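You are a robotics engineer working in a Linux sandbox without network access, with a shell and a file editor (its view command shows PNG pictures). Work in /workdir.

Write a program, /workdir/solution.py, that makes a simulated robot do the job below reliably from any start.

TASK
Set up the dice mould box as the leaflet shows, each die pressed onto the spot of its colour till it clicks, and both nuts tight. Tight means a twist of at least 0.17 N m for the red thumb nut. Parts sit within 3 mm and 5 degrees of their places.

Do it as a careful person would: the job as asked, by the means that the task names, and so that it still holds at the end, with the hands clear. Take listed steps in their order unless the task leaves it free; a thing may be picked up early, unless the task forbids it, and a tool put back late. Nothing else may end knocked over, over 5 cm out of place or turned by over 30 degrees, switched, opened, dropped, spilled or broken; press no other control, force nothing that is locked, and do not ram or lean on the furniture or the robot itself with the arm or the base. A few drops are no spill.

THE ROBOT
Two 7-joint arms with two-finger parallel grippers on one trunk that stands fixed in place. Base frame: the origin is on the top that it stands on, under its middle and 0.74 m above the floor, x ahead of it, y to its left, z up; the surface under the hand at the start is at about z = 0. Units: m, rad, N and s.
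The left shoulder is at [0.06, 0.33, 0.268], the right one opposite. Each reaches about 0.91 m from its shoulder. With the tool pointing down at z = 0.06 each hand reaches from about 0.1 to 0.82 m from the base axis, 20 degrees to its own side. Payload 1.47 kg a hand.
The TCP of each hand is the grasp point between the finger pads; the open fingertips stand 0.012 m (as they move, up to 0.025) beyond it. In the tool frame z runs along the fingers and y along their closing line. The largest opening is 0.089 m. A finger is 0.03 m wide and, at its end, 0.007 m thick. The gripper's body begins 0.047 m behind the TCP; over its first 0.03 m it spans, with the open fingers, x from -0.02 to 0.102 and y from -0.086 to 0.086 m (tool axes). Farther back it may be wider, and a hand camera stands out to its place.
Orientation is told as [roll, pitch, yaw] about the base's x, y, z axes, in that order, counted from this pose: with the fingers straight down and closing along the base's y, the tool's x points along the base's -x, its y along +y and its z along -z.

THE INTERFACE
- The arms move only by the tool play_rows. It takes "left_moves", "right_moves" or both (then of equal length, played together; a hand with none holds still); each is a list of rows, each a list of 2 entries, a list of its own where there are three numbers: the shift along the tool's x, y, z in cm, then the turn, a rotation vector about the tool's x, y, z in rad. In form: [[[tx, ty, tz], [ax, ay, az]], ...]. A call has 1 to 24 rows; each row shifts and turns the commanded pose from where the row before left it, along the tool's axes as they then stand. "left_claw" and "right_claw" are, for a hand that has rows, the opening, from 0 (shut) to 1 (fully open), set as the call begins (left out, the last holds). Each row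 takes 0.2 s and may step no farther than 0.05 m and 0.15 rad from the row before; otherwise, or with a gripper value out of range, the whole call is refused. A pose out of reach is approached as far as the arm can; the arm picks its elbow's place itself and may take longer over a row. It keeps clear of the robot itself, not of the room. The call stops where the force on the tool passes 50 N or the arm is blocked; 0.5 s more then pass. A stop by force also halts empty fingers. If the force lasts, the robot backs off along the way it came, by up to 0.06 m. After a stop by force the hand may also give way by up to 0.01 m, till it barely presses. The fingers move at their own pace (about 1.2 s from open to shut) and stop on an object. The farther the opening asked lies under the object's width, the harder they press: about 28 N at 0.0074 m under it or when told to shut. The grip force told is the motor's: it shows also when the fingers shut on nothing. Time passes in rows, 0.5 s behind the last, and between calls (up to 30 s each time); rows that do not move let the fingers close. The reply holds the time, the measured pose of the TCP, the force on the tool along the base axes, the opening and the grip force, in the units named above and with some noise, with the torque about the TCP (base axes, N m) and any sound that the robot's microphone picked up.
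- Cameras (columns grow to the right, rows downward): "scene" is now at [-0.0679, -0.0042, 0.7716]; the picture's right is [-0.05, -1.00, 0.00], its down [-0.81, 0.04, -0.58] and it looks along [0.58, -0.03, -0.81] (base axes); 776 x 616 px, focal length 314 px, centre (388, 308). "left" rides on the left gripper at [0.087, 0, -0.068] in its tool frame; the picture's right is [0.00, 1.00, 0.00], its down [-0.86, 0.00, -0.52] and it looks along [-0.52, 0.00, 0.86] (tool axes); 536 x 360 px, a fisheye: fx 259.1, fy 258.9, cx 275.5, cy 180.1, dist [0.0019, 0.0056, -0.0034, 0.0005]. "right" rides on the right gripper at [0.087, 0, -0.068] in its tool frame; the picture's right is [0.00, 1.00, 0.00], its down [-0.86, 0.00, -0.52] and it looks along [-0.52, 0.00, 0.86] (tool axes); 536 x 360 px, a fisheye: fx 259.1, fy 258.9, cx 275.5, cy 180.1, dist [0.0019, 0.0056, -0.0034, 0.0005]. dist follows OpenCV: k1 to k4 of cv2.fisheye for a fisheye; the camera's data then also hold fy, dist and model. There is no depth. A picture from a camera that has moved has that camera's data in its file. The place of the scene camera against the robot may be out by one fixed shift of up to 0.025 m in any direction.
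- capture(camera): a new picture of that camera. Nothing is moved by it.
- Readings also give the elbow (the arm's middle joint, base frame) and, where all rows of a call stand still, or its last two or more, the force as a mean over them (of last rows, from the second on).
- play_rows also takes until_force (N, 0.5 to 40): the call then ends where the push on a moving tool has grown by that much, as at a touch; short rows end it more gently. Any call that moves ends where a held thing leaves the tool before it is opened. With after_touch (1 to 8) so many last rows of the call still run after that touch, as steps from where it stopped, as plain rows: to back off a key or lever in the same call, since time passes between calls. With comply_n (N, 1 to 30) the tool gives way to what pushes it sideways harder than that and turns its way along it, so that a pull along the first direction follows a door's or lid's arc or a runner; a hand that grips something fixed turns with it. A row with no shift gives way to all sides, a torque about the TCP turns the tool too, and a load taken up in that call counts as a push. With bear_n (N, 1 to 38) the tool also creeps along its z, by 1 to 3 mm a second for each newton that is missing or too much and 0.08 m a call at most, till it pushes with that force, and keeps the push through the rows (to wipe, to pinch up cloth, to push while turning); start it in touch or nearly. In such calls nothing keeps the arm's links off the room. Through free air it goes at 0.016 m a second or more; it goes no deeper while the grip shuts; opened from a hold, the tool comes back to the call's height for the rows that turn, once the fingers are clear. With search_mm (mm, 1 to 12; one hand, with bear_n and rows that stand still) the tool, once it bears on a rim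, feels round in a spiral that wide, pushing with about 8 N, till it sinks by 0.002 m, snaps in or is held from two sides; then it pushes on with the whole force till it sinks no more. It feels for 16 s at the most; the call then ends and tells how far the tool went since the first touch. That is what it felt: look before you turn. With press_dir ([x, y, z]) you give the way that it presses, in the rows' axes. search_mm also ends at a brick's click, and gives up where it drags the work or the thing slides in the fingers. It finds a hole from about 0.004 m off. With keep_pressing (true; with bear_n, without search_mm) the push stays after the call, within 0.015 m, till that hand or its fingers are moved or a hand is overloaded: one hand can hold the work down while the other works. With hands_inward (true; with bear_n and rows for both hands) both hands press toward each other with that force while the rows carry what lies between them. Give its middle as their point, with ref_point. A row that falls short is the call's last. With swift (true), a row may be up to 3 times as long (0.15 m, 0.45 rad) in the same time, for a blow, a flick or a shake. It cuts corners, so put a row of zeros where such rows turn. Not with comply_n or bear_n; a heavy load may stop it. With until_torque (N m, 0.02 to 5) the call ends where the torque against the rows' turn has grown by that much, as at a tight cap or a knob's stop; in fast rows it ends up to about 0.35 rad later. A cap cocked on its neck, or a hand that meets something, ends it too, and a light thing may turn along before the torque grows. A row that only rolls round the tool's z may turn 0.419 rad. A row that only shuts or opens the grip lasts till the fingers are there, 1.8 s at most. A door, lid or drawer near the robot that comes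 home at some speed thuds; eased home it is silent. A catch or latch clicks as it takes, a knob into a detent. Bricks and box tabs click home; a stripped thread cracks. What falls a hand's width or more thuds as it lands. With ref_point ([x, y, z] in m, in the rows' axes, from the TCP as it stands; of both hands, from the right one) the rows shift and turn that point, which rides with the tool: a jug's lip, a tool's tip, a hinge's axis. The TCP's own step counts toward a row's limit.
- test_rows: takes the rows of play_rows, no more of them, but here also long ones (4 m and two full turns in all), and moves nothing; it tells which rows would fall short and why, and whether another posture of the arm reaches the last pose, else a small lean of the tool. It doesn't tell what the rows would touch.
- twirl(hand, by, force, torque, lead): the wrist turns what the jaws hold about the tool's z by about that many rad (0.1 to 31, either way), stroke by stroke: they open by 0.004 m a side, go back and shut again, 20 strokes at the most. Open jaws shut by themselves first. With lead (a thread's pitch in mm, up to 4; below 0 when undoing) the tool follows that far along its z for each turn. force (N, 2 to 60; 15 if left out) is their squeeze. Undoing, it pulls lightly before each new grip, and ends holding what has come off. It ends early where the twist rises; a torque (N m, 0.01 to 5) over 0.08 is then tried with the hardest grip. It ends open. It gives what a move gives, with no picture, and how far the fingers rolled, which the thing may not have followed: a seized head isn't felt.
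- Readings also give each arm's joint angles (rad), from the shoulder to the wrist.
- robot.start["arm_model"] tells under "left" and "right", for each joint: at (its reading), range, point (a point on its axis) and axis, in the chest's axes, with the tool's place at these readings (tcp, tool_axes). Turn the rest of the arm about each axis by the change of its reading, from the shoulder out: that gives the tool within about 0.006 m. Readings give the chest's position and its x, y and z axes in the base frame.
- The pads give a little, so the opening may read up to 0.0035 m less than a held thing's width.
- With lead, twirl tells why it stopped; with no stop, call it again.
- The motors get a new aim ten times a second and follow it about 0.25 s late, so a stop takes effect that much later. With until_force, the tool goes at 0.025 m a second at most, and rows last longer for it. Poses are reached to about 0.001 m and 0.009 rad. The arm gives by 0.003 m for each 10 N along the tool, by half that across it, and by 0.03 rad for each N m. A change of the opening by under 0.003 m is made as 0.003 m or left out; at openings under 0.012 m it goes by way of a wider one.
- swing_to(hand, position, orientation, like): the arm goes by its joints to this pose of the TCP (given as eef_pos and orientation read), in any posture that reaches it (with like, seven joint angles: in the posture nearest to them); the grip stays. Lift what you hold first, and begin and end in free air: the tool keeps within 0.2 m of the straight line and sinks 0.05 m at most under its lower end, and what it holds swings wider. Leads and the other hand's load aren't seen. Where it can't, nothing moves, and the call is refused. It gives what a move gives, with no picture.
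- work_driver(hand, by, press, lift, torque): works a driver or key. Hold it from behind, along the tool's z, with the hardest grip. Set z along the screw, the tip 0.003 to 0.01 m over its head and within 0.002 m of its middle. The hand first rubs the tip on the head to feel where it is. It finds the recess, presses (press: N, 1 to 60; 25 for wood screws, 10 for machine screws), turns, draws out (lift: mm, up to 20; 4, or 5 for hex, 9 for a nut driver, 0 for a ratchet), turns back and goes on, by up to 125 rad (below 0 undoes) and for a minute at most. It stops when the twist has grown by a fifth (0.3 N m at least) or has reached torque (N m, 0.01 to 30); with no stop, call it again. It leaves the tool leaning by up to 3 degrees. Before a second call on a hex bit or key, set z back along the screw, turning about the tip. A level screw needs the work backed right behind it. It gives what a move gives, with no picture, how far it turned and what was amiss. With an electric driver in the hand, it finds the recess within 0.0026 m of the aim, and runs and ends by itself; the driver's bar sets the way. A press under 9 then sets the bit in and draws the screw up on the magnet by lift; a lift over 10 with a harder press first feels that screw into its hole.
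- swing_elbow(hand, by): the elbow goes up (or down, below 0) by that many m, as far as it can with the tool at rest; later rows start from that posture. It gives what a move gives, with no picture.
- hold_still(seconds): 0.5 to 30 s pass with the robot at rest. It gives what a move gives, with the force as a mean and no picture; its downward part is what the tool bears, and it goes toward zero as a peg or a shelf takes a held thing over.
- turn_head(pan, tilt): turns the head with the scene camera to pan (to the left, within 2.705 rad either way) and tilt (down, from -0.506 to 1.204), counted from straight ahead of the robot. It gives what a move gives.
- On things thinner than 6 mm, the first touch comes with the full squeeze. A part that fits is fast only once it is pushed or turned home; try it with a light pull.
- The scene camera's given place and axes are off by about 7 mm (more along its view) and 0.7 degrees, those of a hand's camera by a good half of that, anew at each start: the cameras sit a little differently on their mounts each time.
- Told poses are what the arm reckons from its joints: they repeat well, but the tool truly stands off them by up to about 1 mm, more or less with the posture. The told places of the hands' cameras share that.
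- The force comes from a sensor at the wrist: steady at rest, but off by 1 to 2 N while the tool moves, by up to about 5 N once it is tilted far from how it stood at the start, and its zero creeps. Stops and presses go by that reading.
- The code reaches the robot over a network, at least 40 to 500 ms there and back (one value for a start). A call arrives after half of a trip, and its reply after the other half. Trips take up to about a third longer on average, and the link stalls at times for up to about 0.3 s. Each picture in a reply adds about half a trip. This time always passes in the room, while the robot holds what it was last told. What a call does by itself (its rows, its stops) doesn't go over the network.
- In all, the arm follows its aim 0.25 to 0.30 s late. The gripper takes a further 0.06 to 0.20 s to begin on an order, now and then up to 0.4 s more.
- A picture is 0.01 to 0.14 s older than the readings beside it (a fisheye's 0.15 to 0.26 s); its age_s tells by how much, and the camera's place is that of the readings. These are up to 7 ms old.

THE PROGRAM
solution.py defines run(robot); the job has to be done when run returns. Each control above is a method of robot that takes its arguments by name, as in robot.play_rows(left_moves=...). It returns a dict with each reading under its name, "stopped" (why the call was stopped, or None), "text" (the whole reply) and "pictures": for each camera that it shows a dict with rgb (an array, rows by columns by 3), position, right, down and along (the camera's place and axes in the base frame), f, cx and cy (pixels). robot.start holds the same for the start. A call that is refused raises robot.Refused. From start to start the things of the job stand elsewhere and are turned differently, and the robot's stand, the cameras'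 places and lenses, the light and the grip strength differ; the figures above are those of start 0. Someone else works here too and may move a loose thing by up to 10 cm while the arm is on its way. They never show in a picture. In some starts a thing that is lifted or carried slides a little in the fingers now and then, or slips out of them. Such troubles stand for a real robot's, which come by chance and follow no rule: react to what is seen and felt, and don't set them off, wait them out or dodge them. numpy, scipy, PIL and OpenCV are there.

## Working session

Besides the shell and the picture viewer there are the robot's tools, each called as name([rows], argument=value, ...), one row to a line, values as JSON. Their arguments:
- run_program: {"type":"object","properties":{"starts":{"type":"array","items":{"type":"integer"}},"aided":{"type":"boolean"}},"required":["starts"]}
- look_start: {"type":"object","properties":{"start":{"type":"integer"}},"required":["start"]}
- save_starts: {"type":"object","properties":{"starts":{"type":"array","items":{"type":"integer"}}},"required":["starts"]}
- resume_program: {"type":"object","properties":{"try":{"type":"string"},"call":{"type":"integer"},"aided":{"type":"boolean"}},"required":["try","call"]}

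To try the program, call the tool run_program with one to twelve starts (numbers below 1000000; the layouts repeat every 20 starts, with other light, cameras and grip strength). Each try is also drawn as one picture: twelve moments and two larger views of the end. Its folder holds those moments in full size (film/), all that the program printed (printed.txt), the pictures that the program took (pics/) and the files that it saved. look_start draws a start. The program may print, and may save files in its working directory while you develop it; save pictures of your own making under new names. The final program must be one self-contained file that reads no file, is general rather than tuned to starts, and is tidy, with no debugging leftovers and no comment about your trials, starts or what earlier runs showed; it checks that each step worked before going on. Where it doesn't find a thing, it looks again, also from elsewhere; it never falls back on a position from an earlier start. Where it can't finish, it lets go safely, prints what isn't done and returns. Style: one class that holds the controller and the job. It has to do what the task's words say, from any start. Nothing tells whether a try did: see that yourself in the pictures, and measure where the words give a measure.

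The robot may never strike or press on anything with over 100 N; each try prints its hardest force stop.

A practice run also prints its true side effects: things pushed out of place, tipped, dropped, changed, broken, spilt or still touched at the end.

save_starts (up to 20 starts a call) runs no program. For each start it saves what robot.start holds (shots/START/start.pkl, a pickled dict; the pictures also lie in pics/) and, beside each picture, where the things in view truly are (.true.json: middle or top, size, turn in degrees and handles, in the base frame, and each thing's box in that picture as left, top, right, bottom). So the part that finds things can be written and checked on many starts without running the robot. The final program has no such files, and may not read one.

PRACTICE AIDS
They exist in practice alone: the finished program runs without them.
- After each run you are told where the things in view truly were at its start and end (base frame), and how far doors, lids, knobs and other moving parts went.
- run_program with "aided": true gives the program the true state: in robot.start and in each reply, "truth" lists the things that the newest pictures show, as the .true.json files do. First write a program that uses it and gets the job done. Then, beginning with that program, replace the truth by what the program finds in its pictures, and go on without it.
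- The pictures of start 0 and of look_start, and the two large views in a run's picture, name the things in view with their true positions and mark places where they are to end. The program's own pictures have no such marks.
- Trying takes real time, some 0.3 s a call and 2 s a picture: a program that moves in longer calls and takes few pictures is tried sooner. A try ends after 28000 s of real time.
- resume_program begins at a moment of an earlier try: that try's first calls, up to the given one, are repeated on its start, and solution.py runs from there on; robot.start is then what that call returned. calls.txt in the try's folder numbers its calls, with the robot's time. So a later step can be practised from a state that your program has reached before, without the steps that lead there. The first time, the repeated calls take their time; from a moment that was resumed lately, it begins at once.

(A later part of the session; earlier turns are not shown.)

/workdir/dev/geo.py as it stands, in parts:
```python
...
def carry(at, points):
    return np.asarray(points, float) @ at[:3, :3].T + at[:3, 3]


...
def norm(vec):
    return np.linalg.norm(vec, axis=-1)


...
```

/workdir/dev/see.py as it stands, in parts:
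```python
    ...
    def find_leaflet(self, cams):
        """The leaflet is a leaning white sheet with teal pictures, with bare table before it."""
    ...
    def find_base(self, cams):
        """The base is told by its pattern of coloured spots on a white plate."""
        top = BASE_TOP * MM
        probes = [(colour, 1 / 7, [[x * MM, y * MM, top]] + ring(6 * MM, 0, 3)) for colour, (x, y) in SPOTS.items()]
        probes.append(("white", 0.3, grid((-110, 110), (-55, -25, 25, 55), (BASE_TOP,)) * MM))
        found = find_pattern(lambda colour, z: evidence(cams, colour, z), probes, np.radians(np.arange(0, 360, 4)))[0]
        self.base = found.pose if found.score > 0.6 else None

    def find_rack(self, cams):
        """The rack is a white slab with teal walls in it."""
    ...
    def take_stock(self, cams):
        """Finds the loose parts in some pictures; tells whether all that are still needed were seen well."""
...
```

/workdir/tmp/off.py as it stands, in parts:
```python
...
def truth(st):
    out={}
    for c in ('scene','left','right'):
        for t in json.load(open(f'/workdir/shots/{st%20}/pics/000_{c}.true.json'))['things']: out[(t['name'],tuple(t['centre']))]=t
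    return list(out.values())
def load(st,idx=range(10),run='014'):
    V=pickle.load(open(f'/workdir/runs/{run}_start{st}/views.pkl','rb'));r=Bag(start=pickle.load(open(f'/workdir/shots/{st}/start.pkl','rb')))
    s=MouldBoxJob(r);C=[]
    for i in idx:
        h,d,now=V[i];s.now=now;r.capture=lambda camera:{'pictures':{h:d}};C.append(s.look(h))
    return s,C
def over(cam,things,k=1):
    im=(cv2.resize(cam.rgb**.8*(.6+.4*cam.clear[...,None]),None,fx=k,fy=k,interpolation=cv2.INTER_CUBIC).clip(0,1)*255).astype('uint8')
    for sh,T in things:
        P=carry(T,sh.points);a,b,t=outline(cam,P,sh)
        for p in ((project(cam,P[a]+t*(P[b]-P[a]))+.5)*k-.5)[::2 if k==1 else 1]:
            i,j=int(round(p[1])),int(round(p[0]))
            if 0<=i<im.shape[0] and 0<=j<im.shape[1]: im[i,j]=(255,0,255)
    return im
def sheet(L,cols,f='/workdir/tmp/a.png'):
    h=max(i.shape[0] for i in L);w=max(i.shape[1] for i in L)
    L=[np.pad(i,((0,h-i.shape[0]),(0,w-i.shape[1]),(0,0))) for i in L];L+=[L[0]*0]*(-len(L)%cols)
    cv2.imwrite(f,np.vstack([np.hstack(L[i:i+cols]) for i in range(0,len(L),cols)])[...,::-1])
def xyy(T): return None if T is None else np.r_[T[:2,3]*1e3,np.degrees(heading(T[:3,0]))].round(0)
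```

```bash
cd /workdir; cat dev/see.py; echo ------; cat tmp/off.py tmp/t5.py tmp/m.py; ls -la runs/014_start0 runs/012_start0 runs/011_start0 shots/0 pics | head -80
```

```text
    # ------------------------------------------------------------------ looking

    def look(self, hand):
        """A picture from a hand, balanced in colour, with the hand itself blanked out."""
        arm = self.arms[hand]
        data = self.robot.capture(camera=hand)["pictures"][hand]
        rgb = data["rgb"].astype(np.float32) / 255
        if arm.gain is None:
            hue, sat, val = np.moveaxis(cv2.cvtColor(rgb, cv2.COLOR_RGB2HSV), -1, 0)
            wood = rgb[(hue > 20) & (hue < 65) & (sat > 0.17) & (sat < 0.6) & (val > 0.3)]
            tint = np.median(wood / wood[:, 1:2], 0) if len(wood) > 3000 else WOOD
            arm.gain = np.clip(WOOD / tint, 0.9, 1.1).astype(np.float32)
        rgb *= arm.gain
        rows, columns = np.indices(rgb.shape[:2])
        clear = (np.hypot(columns - data["cx"], rows - data["cy"]) < 1.02 * data["f"]) & (rows < data["cy"] + 0.43 * data["f"])
        cam = self.mounted(Bag(
            hand=hand, rgb=rgb, hsv=cv2.cvtColor(rgb, cv2.COLOR_RGB2HSV), masks={}, dist=np.array(data["dist"]),
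            told=pose(data["position"], np.array([data["right"], data["down"], data["along"]]).T),
            lens=np.array([data["f"], data["fy"]]), centre=np.array([data["cx"], data["cy"]]),
            tool=self.tool(hand), opening=self.width(hand), frame=np.pad(clear[4:-4, 4:-4], 4).astype(np.float32)))
        return self.without_fingers(cam)

    def mounted(self, cam, eye=None):
        """The picture with its camera's mount corrected by a shift, a turn and a zoom."""
        eye = self.arms[cam.hand].eye if eye is None else eye
        return Bag(**{**vars(cam), "pose": cam.told @ pose(eye[:3], turn(eye[3:6])), "focal": cam.lens * (1 + eye[6]), "levels": {}})

    def without_fingers(self, cam):
        corners = np.vstack([box(*finger) for finger in gripper_boxes(cam.opening)[:4]])
        cam.clear = cam.frame
        margin = 1 if self.arms[cam.hand].base is not None else 22
        return hiding(cam, [(Bag(cloud=corners, patches=np.arange(32).reshape(4, 8)), cam.tool)], margin)

    def look_from(self, hand, view):
        self.travel(hand, view, 0.0)
        return self.look(hand)

    def find_leaflet(self, cams):
        """The leaflet is a leaning white sheet with teal pictures, with bare table before it."""
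        sheet = grid((15, 60, 130, 200, 270), np.linspace(-195, 195, 9), (0,))[:, :2] @ SHEET * MM
        pictures = grid((30, 45, 60), np.linspace(-170, 170, 18), (0,))[:, :2] @ SHEET * MM
        before = grid((12,), np.linspace(-190, 190, 12), (0,)) * MM
        beside = grid((15, 60), (-228, 228), (0,))[:, :2] @ SHEET * MM
        probes = [("white", 0.5, sheet), ("table", -1, sheet), ("teal", 1.5, pictures), ("table", 1, before), ("table", 0.4, beside)]
        found = find_pattern(lambda colour, z: evidence(cams, colour, z), probes, np.radians(np.arange(0, 360, 3)))[0]
        self.leaflet = found.pose if found.score > 1.2 else None

    def find_base(self, cams):
        """The base is told by its pattern of coloured spots on a white plate."""
        top = BASE_TOP * MM
        probes = [(colour, 1 / 7, [[x * MM, y * MM, top]] + ring(6 * MM, 0, 3)) for colour, (x, y) in SPOTS.items()]
        probes.append(("white", 0.3, grid((-110, 110), (-55, -25, 25, 55), (BASE_TOP,)) * MM))
        found = find_pattern(lambda colour, z: evidence(cams, colour, z), probes, np.radians(np.arange(0, 360, 4)))[0]
        self.base = found.pose if found.score > 0.6 else None

    def find_rack(self, cams):
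        """The rack is a white slab with teal walls in it."""
        cams = [hiding(cam, [(PLATE, self.base)] + [(LEAFLET, self.leaflet)] * (self.leaflet is not None)) for cam in cams]
        probes = [("white", 1, grid(np.linspace(-127, 127, 7), (-38, 0, 38), (14,)) * MM),
                  ("white", -0.4, grid(np.linspace(-120, 120, 7), (-54, 54), (14,)) * MM),
                  ("white", -0.2, grid((-143, 143), (-30, 0, 30), (14,)) * MM),
                  ("teal", 1, grid(np.linspace(-100, 100, 11), (-28, 28), (54,)) * MM)]
        found = find_pattern(lambda colour, z: evidence(cams, colour, z), probes, np.radians(np.arange(0, 180, 2)))[0]
        self.rack = found.pose if found.score > 0.6 else None

    def views_of(self, hand, point, wanted):
        """Reachable, clear camera poses at a point, for each wanted (yaw, height, offset, tilt)."""
        toward = (point - self.arms[hand].points[0]) * [1, 1, 0]
        points = self.obstacles()
        for yaw, height, offset, tilt in wanted:
            view = tool_down(point + UP * height, heading(toward) + np.pi + yaw) @ pose([*offset, 0], turn([*tilt, 0]))
            for short, higher in sorted(itertools.product(np.arange(0, 0.13, 0.02), np.arange(0, 0.1, 0.03)), key=sum):
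                at = pose(UP * higher - unit(toward) * short) @ view
                if self.posture(hand, at) is not None and self.clearance(at, 0.03, points) > 0.02:
                    yield at
                    break

    def calibrate(self, hand):
        """Finds the camera's true mount, and the base, from several views of the spots."""
        wanted = [(0, 0.2, (0, 0), (0, 0)), (-0.8, 0.15, (-0.03, 0.03), (0.25, 0)), (-1.7, 0.13, (-0.02, -0.02), (0, 0)),
                  (0, 0.12, (-0.03, 0), (0, 0.25)), (0.8, 0.15, (-0.03, -0.03), (-0.25, 0)), (1.7, 0.13, (-0.02, 0.02), (0, 0))]
        spots, cams, views = list(SPOT_SHAPES.values()), [], []
        for view in self.views_of(hand, self.base[:3, 3], wanted):
            self.travel(hand, view, 0.06)
            cam = self.look(hand)
            shift = np.median([slide(cam, spot, self.base, 30)[1] for spot in spots], 0)
            found = fit([cam], spots, pose(shift) @ self.base, (8, 8, 8, 0.02, 0.02, 0.08), reaches=(9, 6, 4, 3, 2))
            if found.score > 0.5 and found.seen > 0.4:
                cams.append(cam)
                views.append(Bag(**{key: np.vstack([getattr(p, key) for p in found.pairs]) for key in ("place", "normal", "edge")}))
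        if len(cams) < 3:
            raise RuntimeError("the spots of the base cannot be seen well")

        def base(x):
            return self.base @ flat_pose(x[7], x[8], x[9], x[10])

        def residual(x):
            sway = x[11:].reshape(-1, 3)
            return np.concatenate([misfit(self.mounted(cam, x[:7]), pose(s) @ base(x), v) for cam, v, s in zip(cams, views, sway)])

        spread = np.r_[[0.01] * 3, [0.02] * 3, 0.005, 0.03, 0.03, 0.1, 0.4 * MM, [0.25 * MM] * 3 * len(cams)]
        x = np.zeros(len(spread))
        for scale in (20, 5, 1.5, 0.8):
            x = settle(residual, x, spread, scale)
        self.arms[hand].eye = x[:7]
        self.base = self.arms[hand].base = base(x * (np.arange(len(x)) != 10))
        return [self.without_fingers(self.mounted(cam)) for cam in cams]

    def probes_of(self, rest):
        """Points in and round a resting part, to look for it in the maps."""
        skin = carry(rest.pose, rest.look.points)
        levels = np.arange(0.006, 0.07, 0.006)
        levels = levels[(levels > skin[:, 2].min()) & (levels < skin[:, 2].max())]
        levels = levels if len(levels) else [skin[:, 2].mean()]
        points = grid(*[np.arange(-n, n + 1) * 2 * MM for n in (abs(skin[:, :2]).max(0) / 2 / MM).astype(int) + 7], levels)
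        local = np.c_[carry(inv(rest.pose), points) / MM, np.ones(len(points))]
        depth = np.min([(local @ faces.T).max(1) for faces in rest.look.faces], 0)
        inside, outside = points[depth < max(depth.min() + 0.1, -1.5)], points[(depth > 6) & (depth < 11)]
        choose = np.random.default_rng(0).permutation
        return [(rest.look.colour, 1, choose(inside)[:40]), (rest.look.colour, -1, choose(outside)[:60])]

    def fit_resting(self, cams, kind, rests, near, yaws, reach):
        """The best fit of a part that rests near a place, out of some ways of lying and some yaws."""
        tries = []
        for rest, yaw in itertools.product(rests, yaws):
            spot = near @ flat_pose(0, 0, yaw)
            slid = [slide(cam, rest.look, spot @ rest.pose, reach) for cam in cams]
            tries.append((sum(score for score, _ in slid), rest, pose(np.median([shift for _, shift in slid], 0)) @ spot))
        fits = []
        for _, rest, spot in sorted(tries, key=lambda t: -t[0])[:4]:
            axes = pose(carry(spot @ rest.pose, PARTS[kind].middle), spot[:3, :3])
            found = fit(cams, [rest.look], spot @ rest.pose, rest.spread, axes, (5, 3, 2, 2))
            fits.append(Bag(kind=kind, pose=found.pose, score=found.score, rests=rests,
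                            spot=flat_pose(*(axes[:3, 3] + axes[:3, :3] @ found.x[:3])[:2], heading(spot[:3, 0]) + found.x[5])))
        return max(fits, key=lambda f: f.score)

    @staticmethod
    def closest(cams, points, count=3):
        """The pictures that show some points best."""
        def worth(cam):
            return sample(cam.clear, project(cam, points)).mean() ** 2 / norm(points.mean(0) - cam.pose[:3, 3])
        return sorted(cams, key=worth, reverse=True)[:count]

    def needed(self, kind):
        return sum(seat.kind == kind and seat.filled is None for seat in self.seats)

    def take_stock(self, cams):
        """Finds the loose parts in some pictures; tells whether all that are still needed were seen well."""
        fixed = [(LEAFLET, self.leaflet)] * (self.leaflet is not None)
        cams, self.loose = [hiding(cam, fixed, 4) for cam in cams], []
        spots = [(shape, self.base) for shape in SPOT_SHAPES.values()]
        for kind, part in PARTS.items():
            if not self.needed(kind):
                continue
            known = self.seated() + spots + [(PARTS[t.kind].shape, t.pose) for t in self.loose if t.score > 0.3]
            views = [hiding(cam, [k for k in known if k[0].colour == part.shape.colour], 1) for cam in cams]
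            maps, found = {}, []

            def level(colour, z):
                return maps[z] if z in maps else maps.setdefault(z, evidence(views, colour, z))

            for rests in part.rests:
                yaws = np.arange(0, rests[0].period, min(0.26, CELL / norm(part.shape.points[:, :2]).max()))
                for peak in find_pattern(level, self.probes_of(rests[0]), yaws, self.needed(kind) + 2):
                    if peak.score > 0.15:
                        near = self.closest(views, carry(peak.pose @ rests[0].pose, rests[0].look.points))
                        thing = self.fit_resting(near, kind, rests, peak.pose, (0, np.pi)[:1 + (len(rests) > 1)], 2)
                        found.append(Bag(**vars(thing), peak=peak.score))
            mine = []
            for thing in sorted(found, key=lambda t: -t.score - 0.5 * t.peak):
                cloud = carry(thing.pose, part.shape.cloud)
                bounds = np.c_[part.shape.points.min(0), part.shape.points.max(0)].reshape(1, 6)
                if len(mine) < self.needed(kind) and all(box_gap(bounds, carry(inv(t.pose), cloud)) > 0 for t in mine):
                    mine.append(thing)
            self.loose += mine
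        bare = np.min([evidence(cams, "table", z) for z in (0.0, 0.012)], 0) > 0.7
        self.free_table = cv2.distanceTransform(np.pad(bare[1:-1, 1:-1], 1).astype(np.uint8), cv2.DIST_L2, 5) * CELL
        return all(sum(t.kind == kind and t.score > 0.3 for t in self.loose) == self.needed(kind) for kind in PARTS)

------
import pickle,json,time,sys
for f in ('geo','vis','parts'): exec(open(f'/workdir/dev/{f}.py').read())
exec(open('/workdir/dev/ctl.py').read()+open('/workdir/dev/see.py').read())
np.set_printoptions(precision=2,suppress=True,linewidth=170)
def truth(st):
    out={}
    for c in ('scene','left','right'):
        for t in json.load(open(f'/workdir/shots/{st%20}/pics/000_{c}.true.json'))['things']: out[(t['name'],tuple(t['centre']))]=t
    return list(out.values())
def load(st,idx=range(10),run='014'):
    V=pickle.load(open(f'/workdir/runs/{run}_start{st}/views.pkl','rb'));r=Bag(start=pickle.load(open(f'/workdir/shots/{st}/start.pkl','rb')))
    s=MouldBoxJob(r);C=[]
    for i in idx:
        h,d,now=V[i];s.now=now;r.capture=lambda camera:{'pictures':{h:d}};C.append(s.look(h))
    return s,C
def over(cam,things,k=1):
    im=(cv2.resize(cam.rgb**.8*(.6+.4*cam.clear[...,None]),None,fx=k,fy=k,interpolation=cv2.INTER_CUBIC).clip(0,1)*255).astype('uint8')
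    for sh,T in things:
        P=carry(T,sh.points);a,b,t=outline(cam,P,sh)
        for p in ((project(cam,P[a]+t*(P[b]-P[a]))+.5)*k-.5)[::2 if k==1 else 1]:
            i,j=int(round(p[1])),int(round(p[0]))
            if 0<=i<im.shape[0] and 0<=j<im.shape[1]: im[i,j]=(255,0,255)
    return im
def sheet(L,cols,f='/workdir/tmp/a.png'):
    h=max(i.shape[0] for i in L);w=max(i.shape[1] for i in L)
    L=[np.pad(i,((0,h-i.shape[0]),(0,w-i.shape[1]),(0,0))) for i in L];L+=[L[0]*0]*(-len(L)%cols)
    cv2.imwrite(f,np.vstack([np.hstack(L[i:i+cols]) for i in range(0,len(L),cols)])[...,::-1])
def xyy(T): return None if T is None else np.r_[T[:2,3]*1e3,np.degrees(heading(T[:3,0]))].round(0)
exec(open('tmp/off.py').read())
fp=find_pattern
def find_pattern(*a,**k):
    r=fp(*a[:3],count=8);far=[x.score for x in r if norm(x.pose[:3,3]-r[0].pose[:3,3])>.05];print('%.2f/%.2f'%(r[0].score,max(far,default=0)),end=' ');return r
L=[]
for st in [0,2,3,5,7,11,14,16,18,19]:
    s,C=load(st,[0,1,2,5,6,7]);t=time.time()
    s.find_leaflet(C);s.find_base(C);s.find_rack(C)
    b=[t for t in truth(st) if t['name']=='mould base'][0]
    print(st,xyy(s.leaflet),xyy(s.base),b['centre'][:2],b['yaw'],xyy(s.rack),'%.1fs'%(time.time()-t))
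    L.append(over(C[1],[(a,b) for a,b in ((LEAFLET,s.leaflet),(PLATE,s.base),(RACK,s.rack)) if b is not None]))
sheet([cv2.resize(l,None,fx=.74,fy=.74,interpolation=cv2.INTER_NEAREST) for l in L],4)
import sys,cv2,numpy as np,glob
# usage: m.py cols scale x0,y0,x1,y1|- files...
cols=int(sys.argv[1]);sc=float(sys.argv[2]);crop=sys.argv[3];L=[]
for f in sys.argv[4:]:
    im=cv2.imread(f)
    if im is None: continue
    if crop!='-':
        a=[int(v) for v in crop.split(',')];im=im[a[1]:a[3],a[0]:a[2]]
    im=cv2.resize(im,None,fx=sc,fy=sc,interpolation=cv2.INTER_AREA if sc<1 else cv2.INTER_CUBIC)
    cv2.putText(im,f.split('/')[-1][:-4][:22],(3,13),0,.45,(255,255,255),1);L.append(im)
h=max(i.shape[0] for i in L);w=max(i.shape[1] for i in L)
L=[np.pad(i,((0,h-i.shape[0]),(0,w-i.shape[1]),(0,0))) for i in L];L+=[L[0]*0]*(-len(L)%cols)
cv2.imwrite('/workdir/tmp/a.png',np.vstack([np.hstack(L[i:i+cols]) for i in range(0,len(L),cols)]))
pics:
total 8
drwxr-xr-x 2 agent agent 4096 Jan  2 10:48 .
drwxr-xr-x 9 agent agent 4096 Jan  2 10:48 ..

runs/011_start0:
total 15588
drwxr-xr-x  2 agent agent    4096 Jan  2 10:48 .
drwxr-xr-x 27 agent agent    4096 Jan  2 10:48 ..
-rw-r--r--  1 agent agent    1971 Jan  1  1970 calls.txt
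-rw-r--r--  1 agent agent 1339401 Jan  1  1970 film.png
-rw-r--r--  1 agent agent  993473 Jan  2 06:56 greenA.png
-rw-r--r--  1 agent agent  978093 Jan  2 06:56 greenB.png
-rw-r--r--  1 agent agent  976277 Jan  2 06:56 greenC.png
-rw-r--r--  1 agent agent  950122 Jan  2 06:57 greenD.png
-rw-r--r--  1 agent agent  992931 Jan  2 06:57 greenE.png
-rw-r--r--  1 agent agent  942041 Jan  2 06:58 orangeA.png
-rw-r--r--  1 agent agent  978583 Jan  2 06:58 orangeB.png
-rw-r--r--  1 agent agent  970550 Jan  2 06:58 orangeC.png
-rw-r--r--  1 agent agent  946978 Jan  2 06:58 orangeD.png
-rw-r--r--  1 agent agent 1008146 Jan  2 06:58 orangeE.png
-rw-r--r--  1 agent agent    6289 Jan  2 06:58 printed.txt
-rw-r--r--  1 agent agent   27544 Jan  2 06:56 solution.py
-rw-r--r--  1 agent agent  907572 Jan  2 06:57 yellowA.png
-rw-r--r--  1 agent agent  974383 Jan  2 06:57 yellowB.png
-rw-r--r--  1 agent agent  976700 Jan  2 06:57 yellowC.png
-rw-r--r--  1 agent agent  953926 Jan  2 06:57 yellowD.png
-rw-r--r--  1 agent agent  997806 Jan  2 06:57 yellowE.png

runs/012_start0:
total 22976
drwxr-xr-x  2 agent agent    4096 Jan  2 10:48 .
drwxr-xr-x 27 agent agent    4096 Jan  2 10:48 ..
-rw-r--r--  1 agent agent    4427 Jan  1  1970 calls.txt
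-rw-r--r--  1 agent agent  872246 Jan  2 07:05 f0.png
-rw-r--r--  1 agent agent  883578 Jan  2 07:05 f1.png
-rw-r--r--  1 agent agent  865799 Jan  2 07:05 f2.png
-rw-r--r--  1 agent agent  915227 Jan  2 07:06 f3.png
-rw-r--r--  1 agent agent  939579 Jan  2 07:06 f4.png
-rw-r--r--  1 agent agent 1351387 Jan  1  1970 film.png
-rw-r--r--  1 agent agent  817598 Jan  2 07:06 n0.png
-rw-r--r--  1 agent agent  859892 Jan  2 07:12 n1.png
-rw-r--r--  1 agent agent  934763 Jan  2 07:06 o0.png
-rw-r--r--  1 agent agent  910241 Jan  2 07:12 o1.png
-rw-r--r--  1 agent agent    7819 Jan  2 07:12 printed.txt
-rw-r--r--  1 agent agent 1048762 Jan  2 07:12 r0.png
-rw-r--r--  1 agent agent  983929 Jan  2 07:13 r1.png
-rw-r--r--  1 agent agent   32314 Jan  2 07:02 solution.py
-rw-r--r--  1 agent agent  935999 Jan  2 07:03 w0.png
-rw-r--r--  1 agent agent  948700 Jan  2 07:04 w1.png
-rw-r--r--  1 agent agent 1009051 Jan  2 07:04 w2.png
-rw-r--r--  1 agent agent  982105 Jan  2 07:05 w3.png
-rw-r--r--  1 agent agent 1027227 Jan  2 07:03 x0.png
-rw-r--r--  1 agent agent 1027112 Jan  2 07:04 x1.png
-rw-r--r--  1 agent agent  988642 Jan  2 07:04 x2.png
-rw-r--r--  1 agent agent 1004392 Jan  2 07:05 x3.png
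-rw-r--r--  1 agent agent 1036022 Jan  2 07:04 y0.png
-rw-r--r--  1 agent agent 1047548 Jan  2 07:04 y1.png
-rw-r--r--  1 agent agent 1002387 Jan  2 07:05 y2.png
-rw-r--r--  1 agent agent 1035534 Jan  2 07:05 y3.png

runs/014_start0:
total 6948
drwxr-xr-x  2 agent agent    4096 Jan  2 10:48 .
drwxr-xr-x 27 agent agent    4096 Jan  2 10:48 ..
-rw-r--r--  1 agent agent     446 Jan  1  1970 calls.txt
-rw-r--r--  1 agent agent 1257840 Jan  1  1970 film.png
-rw-r--r--  1 agent agent     311 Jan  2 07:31 printed.txt
-rw-r--r--  1 agent agent   27219 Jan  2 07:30 solution.py
-rw-r--r--  1 agent agent 5804372 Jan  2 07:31 views.pkl

shots/0:
total 2548
drwxr-xr-x  3 agent agent    4096 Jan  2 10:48 .
drwxr-xr-x 22 agent agent    4096 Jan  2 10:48 ..
drwxr-xr-x  2 agent agent    4096 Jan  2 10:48 pics
-rw-r--r--  1 agent agent 2596769 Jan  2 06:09 start.pkl
```

View /workdir/tmp/a.png

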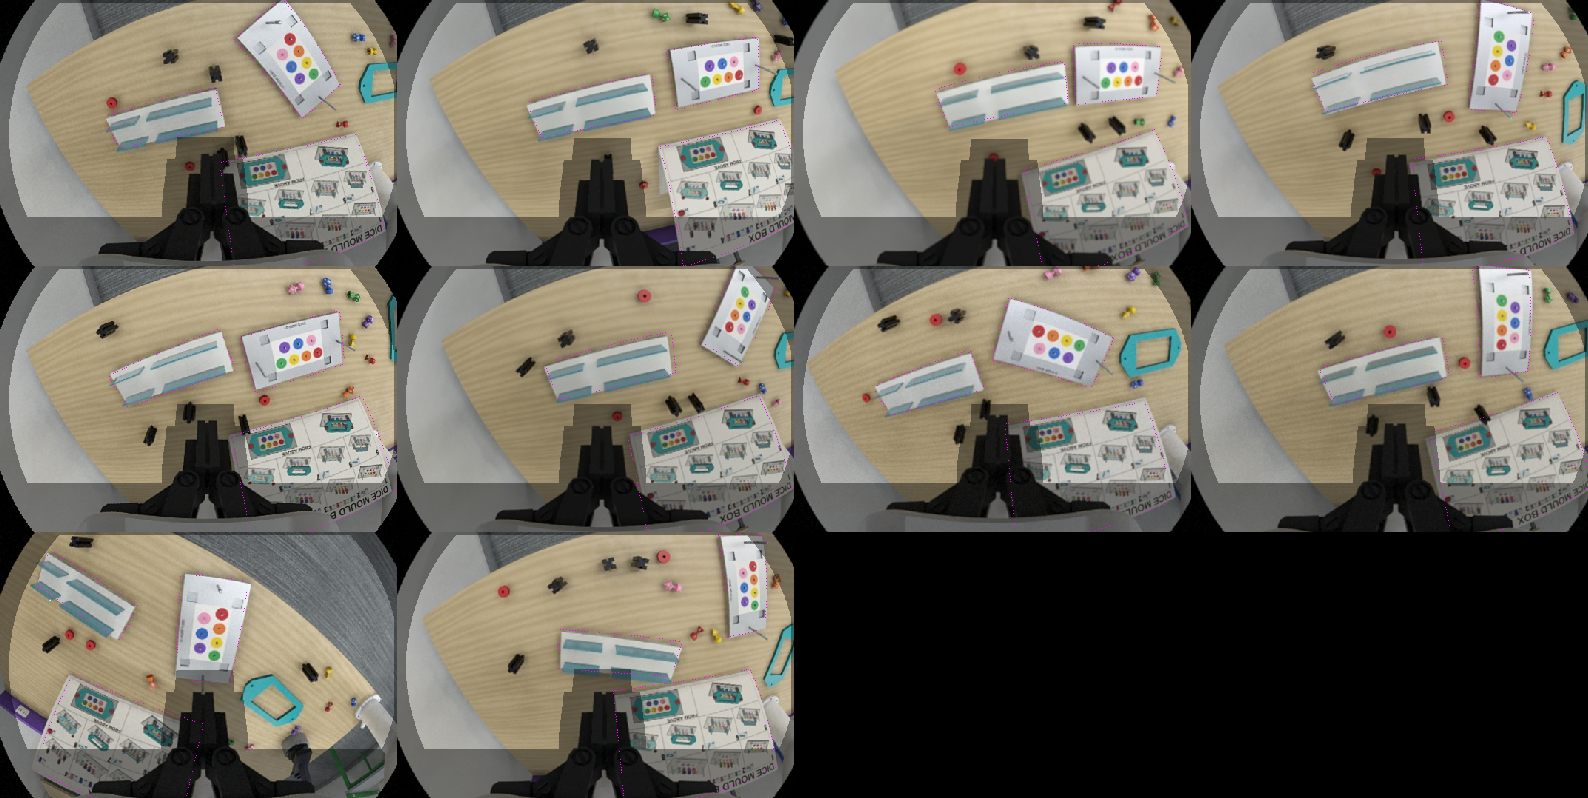

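```bash
cd /workdir; export OMP_NUM_THREADS=1 OPENBLAS_NUM_THREADS=1; cat > tmp/t6.py <<'E'
exec(open('tmp/off.py').read())
L=[]
for st in [0,7]:
    s,C=load(st,range(10))
    s.find_leaflet(C);s.find_base(C);s.find_rack(C)
    print(st,xyy(s.leaflet))
    for i in (2,3,8):
        L.append(over(C[i],[(a,b) for a,b in ((LEAFLET,s.leaflet),(PLATE,s.base),(RACK,s.rack)) if b is not None]))
sheet(L,3)
for t in truth(7): print(t['name'],t['centre'],t.get('size'),t.get('yaw'))
E
timeout 300 python tmp/t6.py
```

```text
0 [290.  20.  -3.]
7 [280. -15.   0.]
mould base [0.48, 0.001, 0.044] [0.24, 0.13, 0.088] 95.0
grooved post [0.629, 0.385, 0.029] [0.02, 0.02, 0.057] 26.0
grooved post [0.345, 0.398, 0.029] [0.02, 0.02, 0.057] 124.0
grooved post [0.323, 0.156, 0.029] [0.02, 0.02, 0.057] -86.0
grooved post [0.392, 0.276, 0.029] [0.02, 0.02, 0.057] -61.0
long acrylic wall [0.473, 0.244, 0.03] [0.138, 0.004, 0.05] 95.0
long acrylic wall [0.529, 0.248, 0.03] [0.138, 0.004, 0.05] 95.0
short acrylic wall [0.462, 0.378, 0.03] [0.078, 0.004, 0.05] 95.0
short acrylic wall [0.518, 0.383, 0.03] [0.078, 0.004, 0.05] 95.0
clamp frame [0.5, -0.386, 0.005] [0.232, 0.112, 0.01] -169.0
red four-sided die [0.419, -0.239, 0.006] [0.02, 0.021, 0.031] -17.0
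orange six-sided die [0.333, -0.166, 0.01] [0.025, 0.024, 0.042] 34.0
yellow eight-sided die [0.479, -0.161, 0.009] [0.023, 0.023, 0.039] 82.0
green ten-sided die [0.592, -0.172, 0.01] [0.022, 0.023, 0.037] 69.0
pink percentile die [0.617, -0.006, 0.01] [0.022, 0.023, 0.037] -75.0
blue twelve-sided die [0.62, -0.091, 0.01] [0.022, 0.021, 0.038] 102.0
```

View /workdir/tmp/a.png

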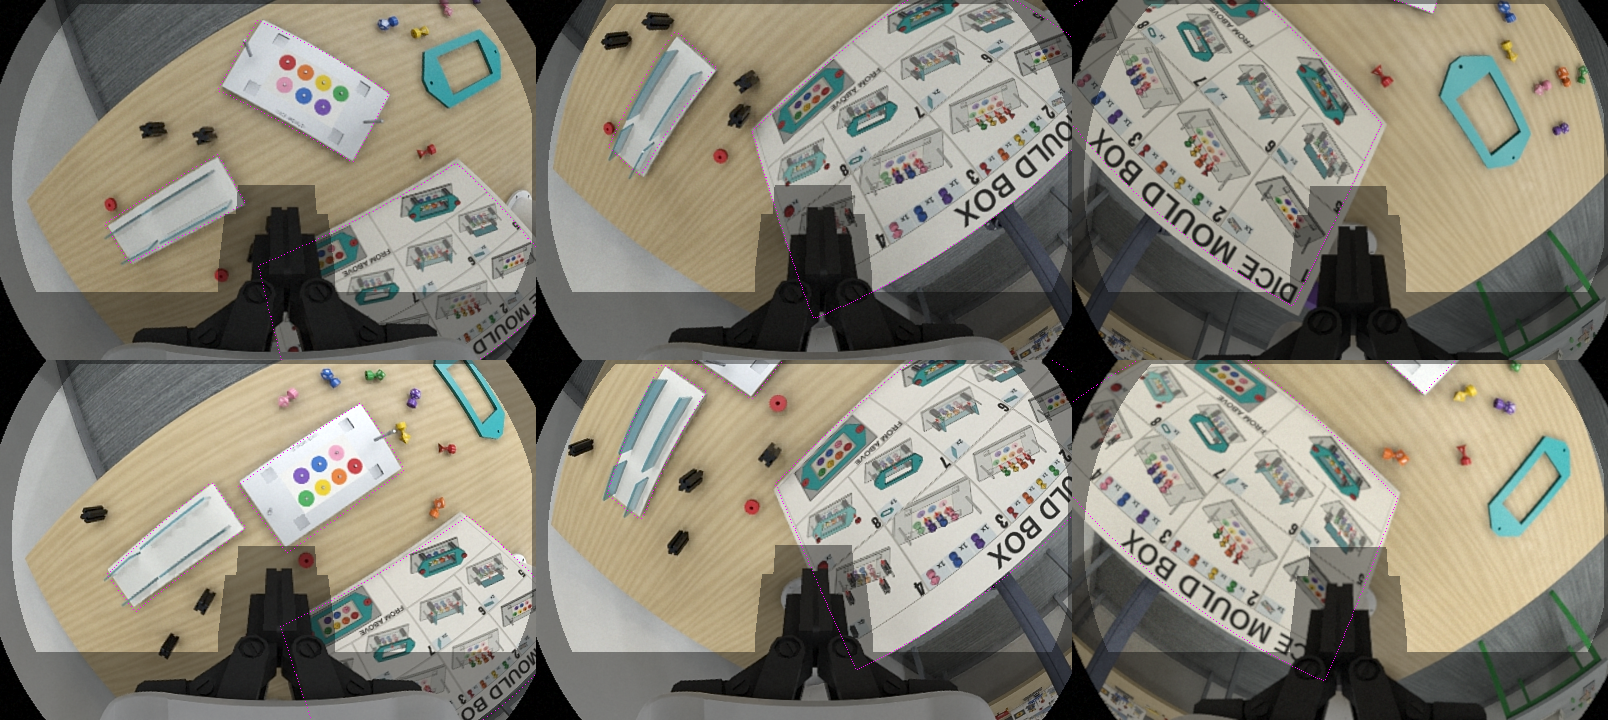

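```bash
cd /workdir; export OMP_NUM_THREADS=1 OPENBLAS_NUM_THREADS=1; cat > tmp/t7.py <<'E'
exec(open('tmp/off.py').read())
import sys
def kind_of(n):
    for k in PARTS:
        if all(w in n for w in k.split()): return k
for st in [int(a) for a in sys.argv[1:]]:
    s,C=load(st,range(10));t=time.time()
    s.find_leaflet(C);s.find_base(C);s.find_rack(C);t1=time.time()
    ok=s.take_stock(C)
    T=[(kind_of(t['name']),np.array(t['centre'])) for t in truth(st)]
    out=[]
    for th in s.loose:
        c=carry(th.pose,PARTS[th.kind].middle);d=[norm(c-p) for k,p in T if k==th.kind]
        out.append('%s %.2f/%.2f r%d e%s'%(th.kind[:5],th.score,th.peak,[r is th.rests for r in PARTS[th.kind].rests].index(True),'%.0f'%(min(d)*1e3) if d else '?'))
    print(st,ok,len(s.loose),'%.1f+%.1fs'%(t1-t,time.time()-t1),' | '.join(out))
E
(timeout 500 python tmp/t7.py 0 2 3 5 7 > tmp/o1.txt 2>&1 & timeout 500 python tmp/t7.py 11 14 16 18 19 > tmp/o2.txt 2>&1; wait); cat tmp/o1.txt tmp/o2.txt
```

```text
0 False 18 2.3+6.4s frame 0.56/0.93 r0 e6 | long  0.35/0.38 r0 e10 | long  0.35/0.26 r0 e10 | short 0.37/0.15 r0 e3 | short 0.18/0.24 r0 e8 | post 0.33/0.72 r0 e4 | post 0.37/0.62 r0 e4 | post 0.25/0.71 r0 e6 | post 0.27/0.64 r0 e4 | nut 0.43/0.88 r0 e? | nut 0.32/0.81 r1 e? | red 0.38/0.70 r0 e6 | orang 0.53/0.85 r0 e5 | yello 0.66/0.84 r0 e5 | green 0.52/0.87 r0 e5 | pink 0.38/0.84 r0 e5 | blue 0.57/0.86 r0 e3 | purpl 0.51/0.91 r0 e?
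2 False 18 2.2+6.2s frame 0.68/0.98 r0 e1 | long  0.59/0.44 r0 e5 | long  0.34/0.43 r0 e7 | short 0.49/0.38 r0 e6 | short 0.18/0.44 r0 e3 | post 0.63/0.73 r0 e1 | post 0.51/0.76 r0 e1 | post 0.49/0.77 r0 e2 | post 0.46/0.74 r0 e3 | nut 0.75/0.99 r0 e? | nut 0.71/0.92 r0 e? | red 0.52/0.86 r0 e2 | orang 0.54/0.81 r0 e3 | yello 0.49/0.90 r0 e4 | green 0.46/0.88 r0 e7 | pink 0.40/0.89 r0 e5 | blue 0.55/0.93 r0 e2 | purpl 0.66/0.86 r0 e?
3 False 14 2.2+5.9s frame 0.61/0.95 r0 e6 | post 0.46/0.71 r0 e7 | post 0.36/0.73 r0 e5 | post 0.30/0.73 r0 e5 | post 0.31/0.72 r0 e8 | nut 0.68/0.93 r0 e? | nut 0.53/0.89 r0 e? | red 0.45/0.77 r0 e7 | orang 0.56/0.78 r0 e7 | yello 0.58/0.90 r0 e7 | green 0.40/0.84 r0 e5 | pink 0.34/0.81 r0 e7 | blue 0.31/0.82 r0 e6 | purpl 0.45/0.76 r0 e?
5 False 18 2.0+5.7s frame 0.58/0.99 r0 e2 | long  0.49/0.23 r0 e33 | long  0.33/0.17 r0 e3 | short 0.00/0.25 r0 e20 | short 0.01/0.15 r1 e34 | post 0.63/0.74 r0 e1 | post 0.51/0.73 r0 e2 | post 0.36/0.71 r0 e1 | post 0.31/0.76 r0 e2 | nut 0.67/0.95 r0 e? | nut 0.58/0.90 r0 e? | red 0.57/0.83 r0 e2 | orang 0.70/0.78 r0 e2 | yello 0.56/0.86 r0 e5 | green 0.62/0.91 r0 e2 | pink 0.44/0.89 r0 e5 | blue 0.59/0.93 r0 e2 | purpl 0.61/0.86 r0 e?
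7 False 18 1.9+5.8s frame 0.47/0.94 r0 e6 | long  0.38/0.20 r0 e65 | long  0.26/0.18 r0 e14 | short 0.26/0.16 r0 e11 | short 0.11/0.16 r1 e156 | post 0.44/0.76 r0 e7 | post 0.50/0.62 r0 e5 | post 0.39/0.68 r0 e5 | post 0.34/0.61 r0 e3 | nut 0.49/0.86 r0 e? | nut 0.46/0.90 r0 e? | red 0.63/0.81 r0 e7 | orang 0.37/0.65 r0 e5 | yello 0.52/0.85 r0 e1 | green 0.63/0.87 r0 e7 | pink 0.48/0.91 r0 e8 | blue 0.60/0.87 r0 e7 | purpl 0.62/0.83 r0 e?
11 False 17 2.2+6.4s frame 0.35/0.94 r0 e6 | long  0.29/0.38 r0 e3 | short 0.34/0.37 r0 e161 | short 0.22/0.31 r0 e4 | post 0.38/0.71 r0 e4 | post 0.33/0.72 r0 e6 | post 0.35/0.64 r0 e4 | post 0.28/0.65 r0 e3 | nut 0.61/0.88 r0 e? | nut 0.37/0.84 r0 e? | red 0.35/0.64 r0 e8 | orang 0.61/0.84 r0 e5 | yello 0.59/0.90 r0 e5 | green 0.54/0.89 r0 e3 | pink 0.27/0.67 r0 e5 | blue 0.30/0.75 r0 e10 | purpl 0.43/0.88 r0 e?
14 False 16 2.2+6.1s frame 0.54/0.96 r0 e8 | long  0.15/0.21 r0 e29 | short 0.18/0.16 r0 e146 | post 0.43/0.63 r0 e11 | post 0.32/0.70 r0 e3 | post 0.21/0.70 r0 e4 | post 0.23/0.65 r0 e4 | nut 0.42/0.89 r0 e? | nut 0.39/0.90 r0 e? | red 0.45/0.74 r0 e9 | orang 0.49/0.77 r0 e11 | yello 0.45/0.86 r0 e9 | green 0.67/0.94 r0 e9 | pink 0.24/0.82 r0 e16 | blue 0.52/0.89 r0 e8 | purpl 0.70/0.92 r0 e?
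16 False 18 2.3+6.0s frame 0.37/0.96 r0 e5 | long  0.43/0.22 r0 e9 | long  0.39/0.22 r0 e30 | short 0.17/0.22 r0 e9 | short 0.17/0.18 r0 e9 | post 0.70/0.73 r0 e1 | post 0.52/0.76 r0 e2 | post 0.38/0.74 r0 e1 | post 0.37/0.76 r0 e2 | nut 0.83/0.94 r0 e? | nut 0.63/0.91 r0 e? | red 0.51/0.76 r0 e6 | orang 0.52/0.75 r0 e9 | yello 0.46/0.88 r0 e16 | green 0.57/0.83 r0 e7 | pink 0.27/0.74 r0 e10 | blue 0.25/0.77 r0 e4 | purpl 0.58/0.82 r0 e?
18 False 18 2.1+5.8s frame 0.57/0.94 r0 e4 | long  0.51/0.33 r0 e19 | long  0.21/0.25 r1 e44 | short 0.66/0.40 r0 e115 | short 0.34/0.36 r0 e5 | post 0.73/0.79 r0 e3 | post 0.55/0.76 r0 e3 | post 0.45/0.71 r0 e3 | post 0.17/0.42 r1 e338 | nut 0.81/0.98 r0 e? | nut 0.74/0.96 r0 e? | red 0.43/0.75 r0 e8 | orang 0.47/0.75 r0 e3 | yello 0.57/0.83 r0 e3 | green 0.48/0.85 r0 e5 | pink 0.42/0.81 r0 e3 | blue 0.58/0.91 r0 e8 | purpl 0.46/0.88 r0 e?
19 False 18 2.0+5.8s frame 0.67/0.97 r0 e2 | long  0.53/0.40 r0 e4 | long  0.07/0.38 r0 e23 | short 0.26/0.36 r0 e2 | short 0.11/0.34 r1 e158 | post 0.68/0.75 r0 e3 | post 0.65/0.80 r0 e3 | post 0.65/0.72 r0 e2 | post 0.42/0.74 r0 e1 | nut 0.65/0.92 r0 e? | nut 0.59/0.92 r0 e? | red 0.56/0.87 r0 e3 | orang 0.71/0.80 r0 e2 | yello 0.61/0.87 r0 e1 | green 0.69/0.89 r0 e2 | pink 0.48/0.88 r0 e8 | blue 0.60/0.94 r0 e3 | purpl 0.66/0.89 r0 e?
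```

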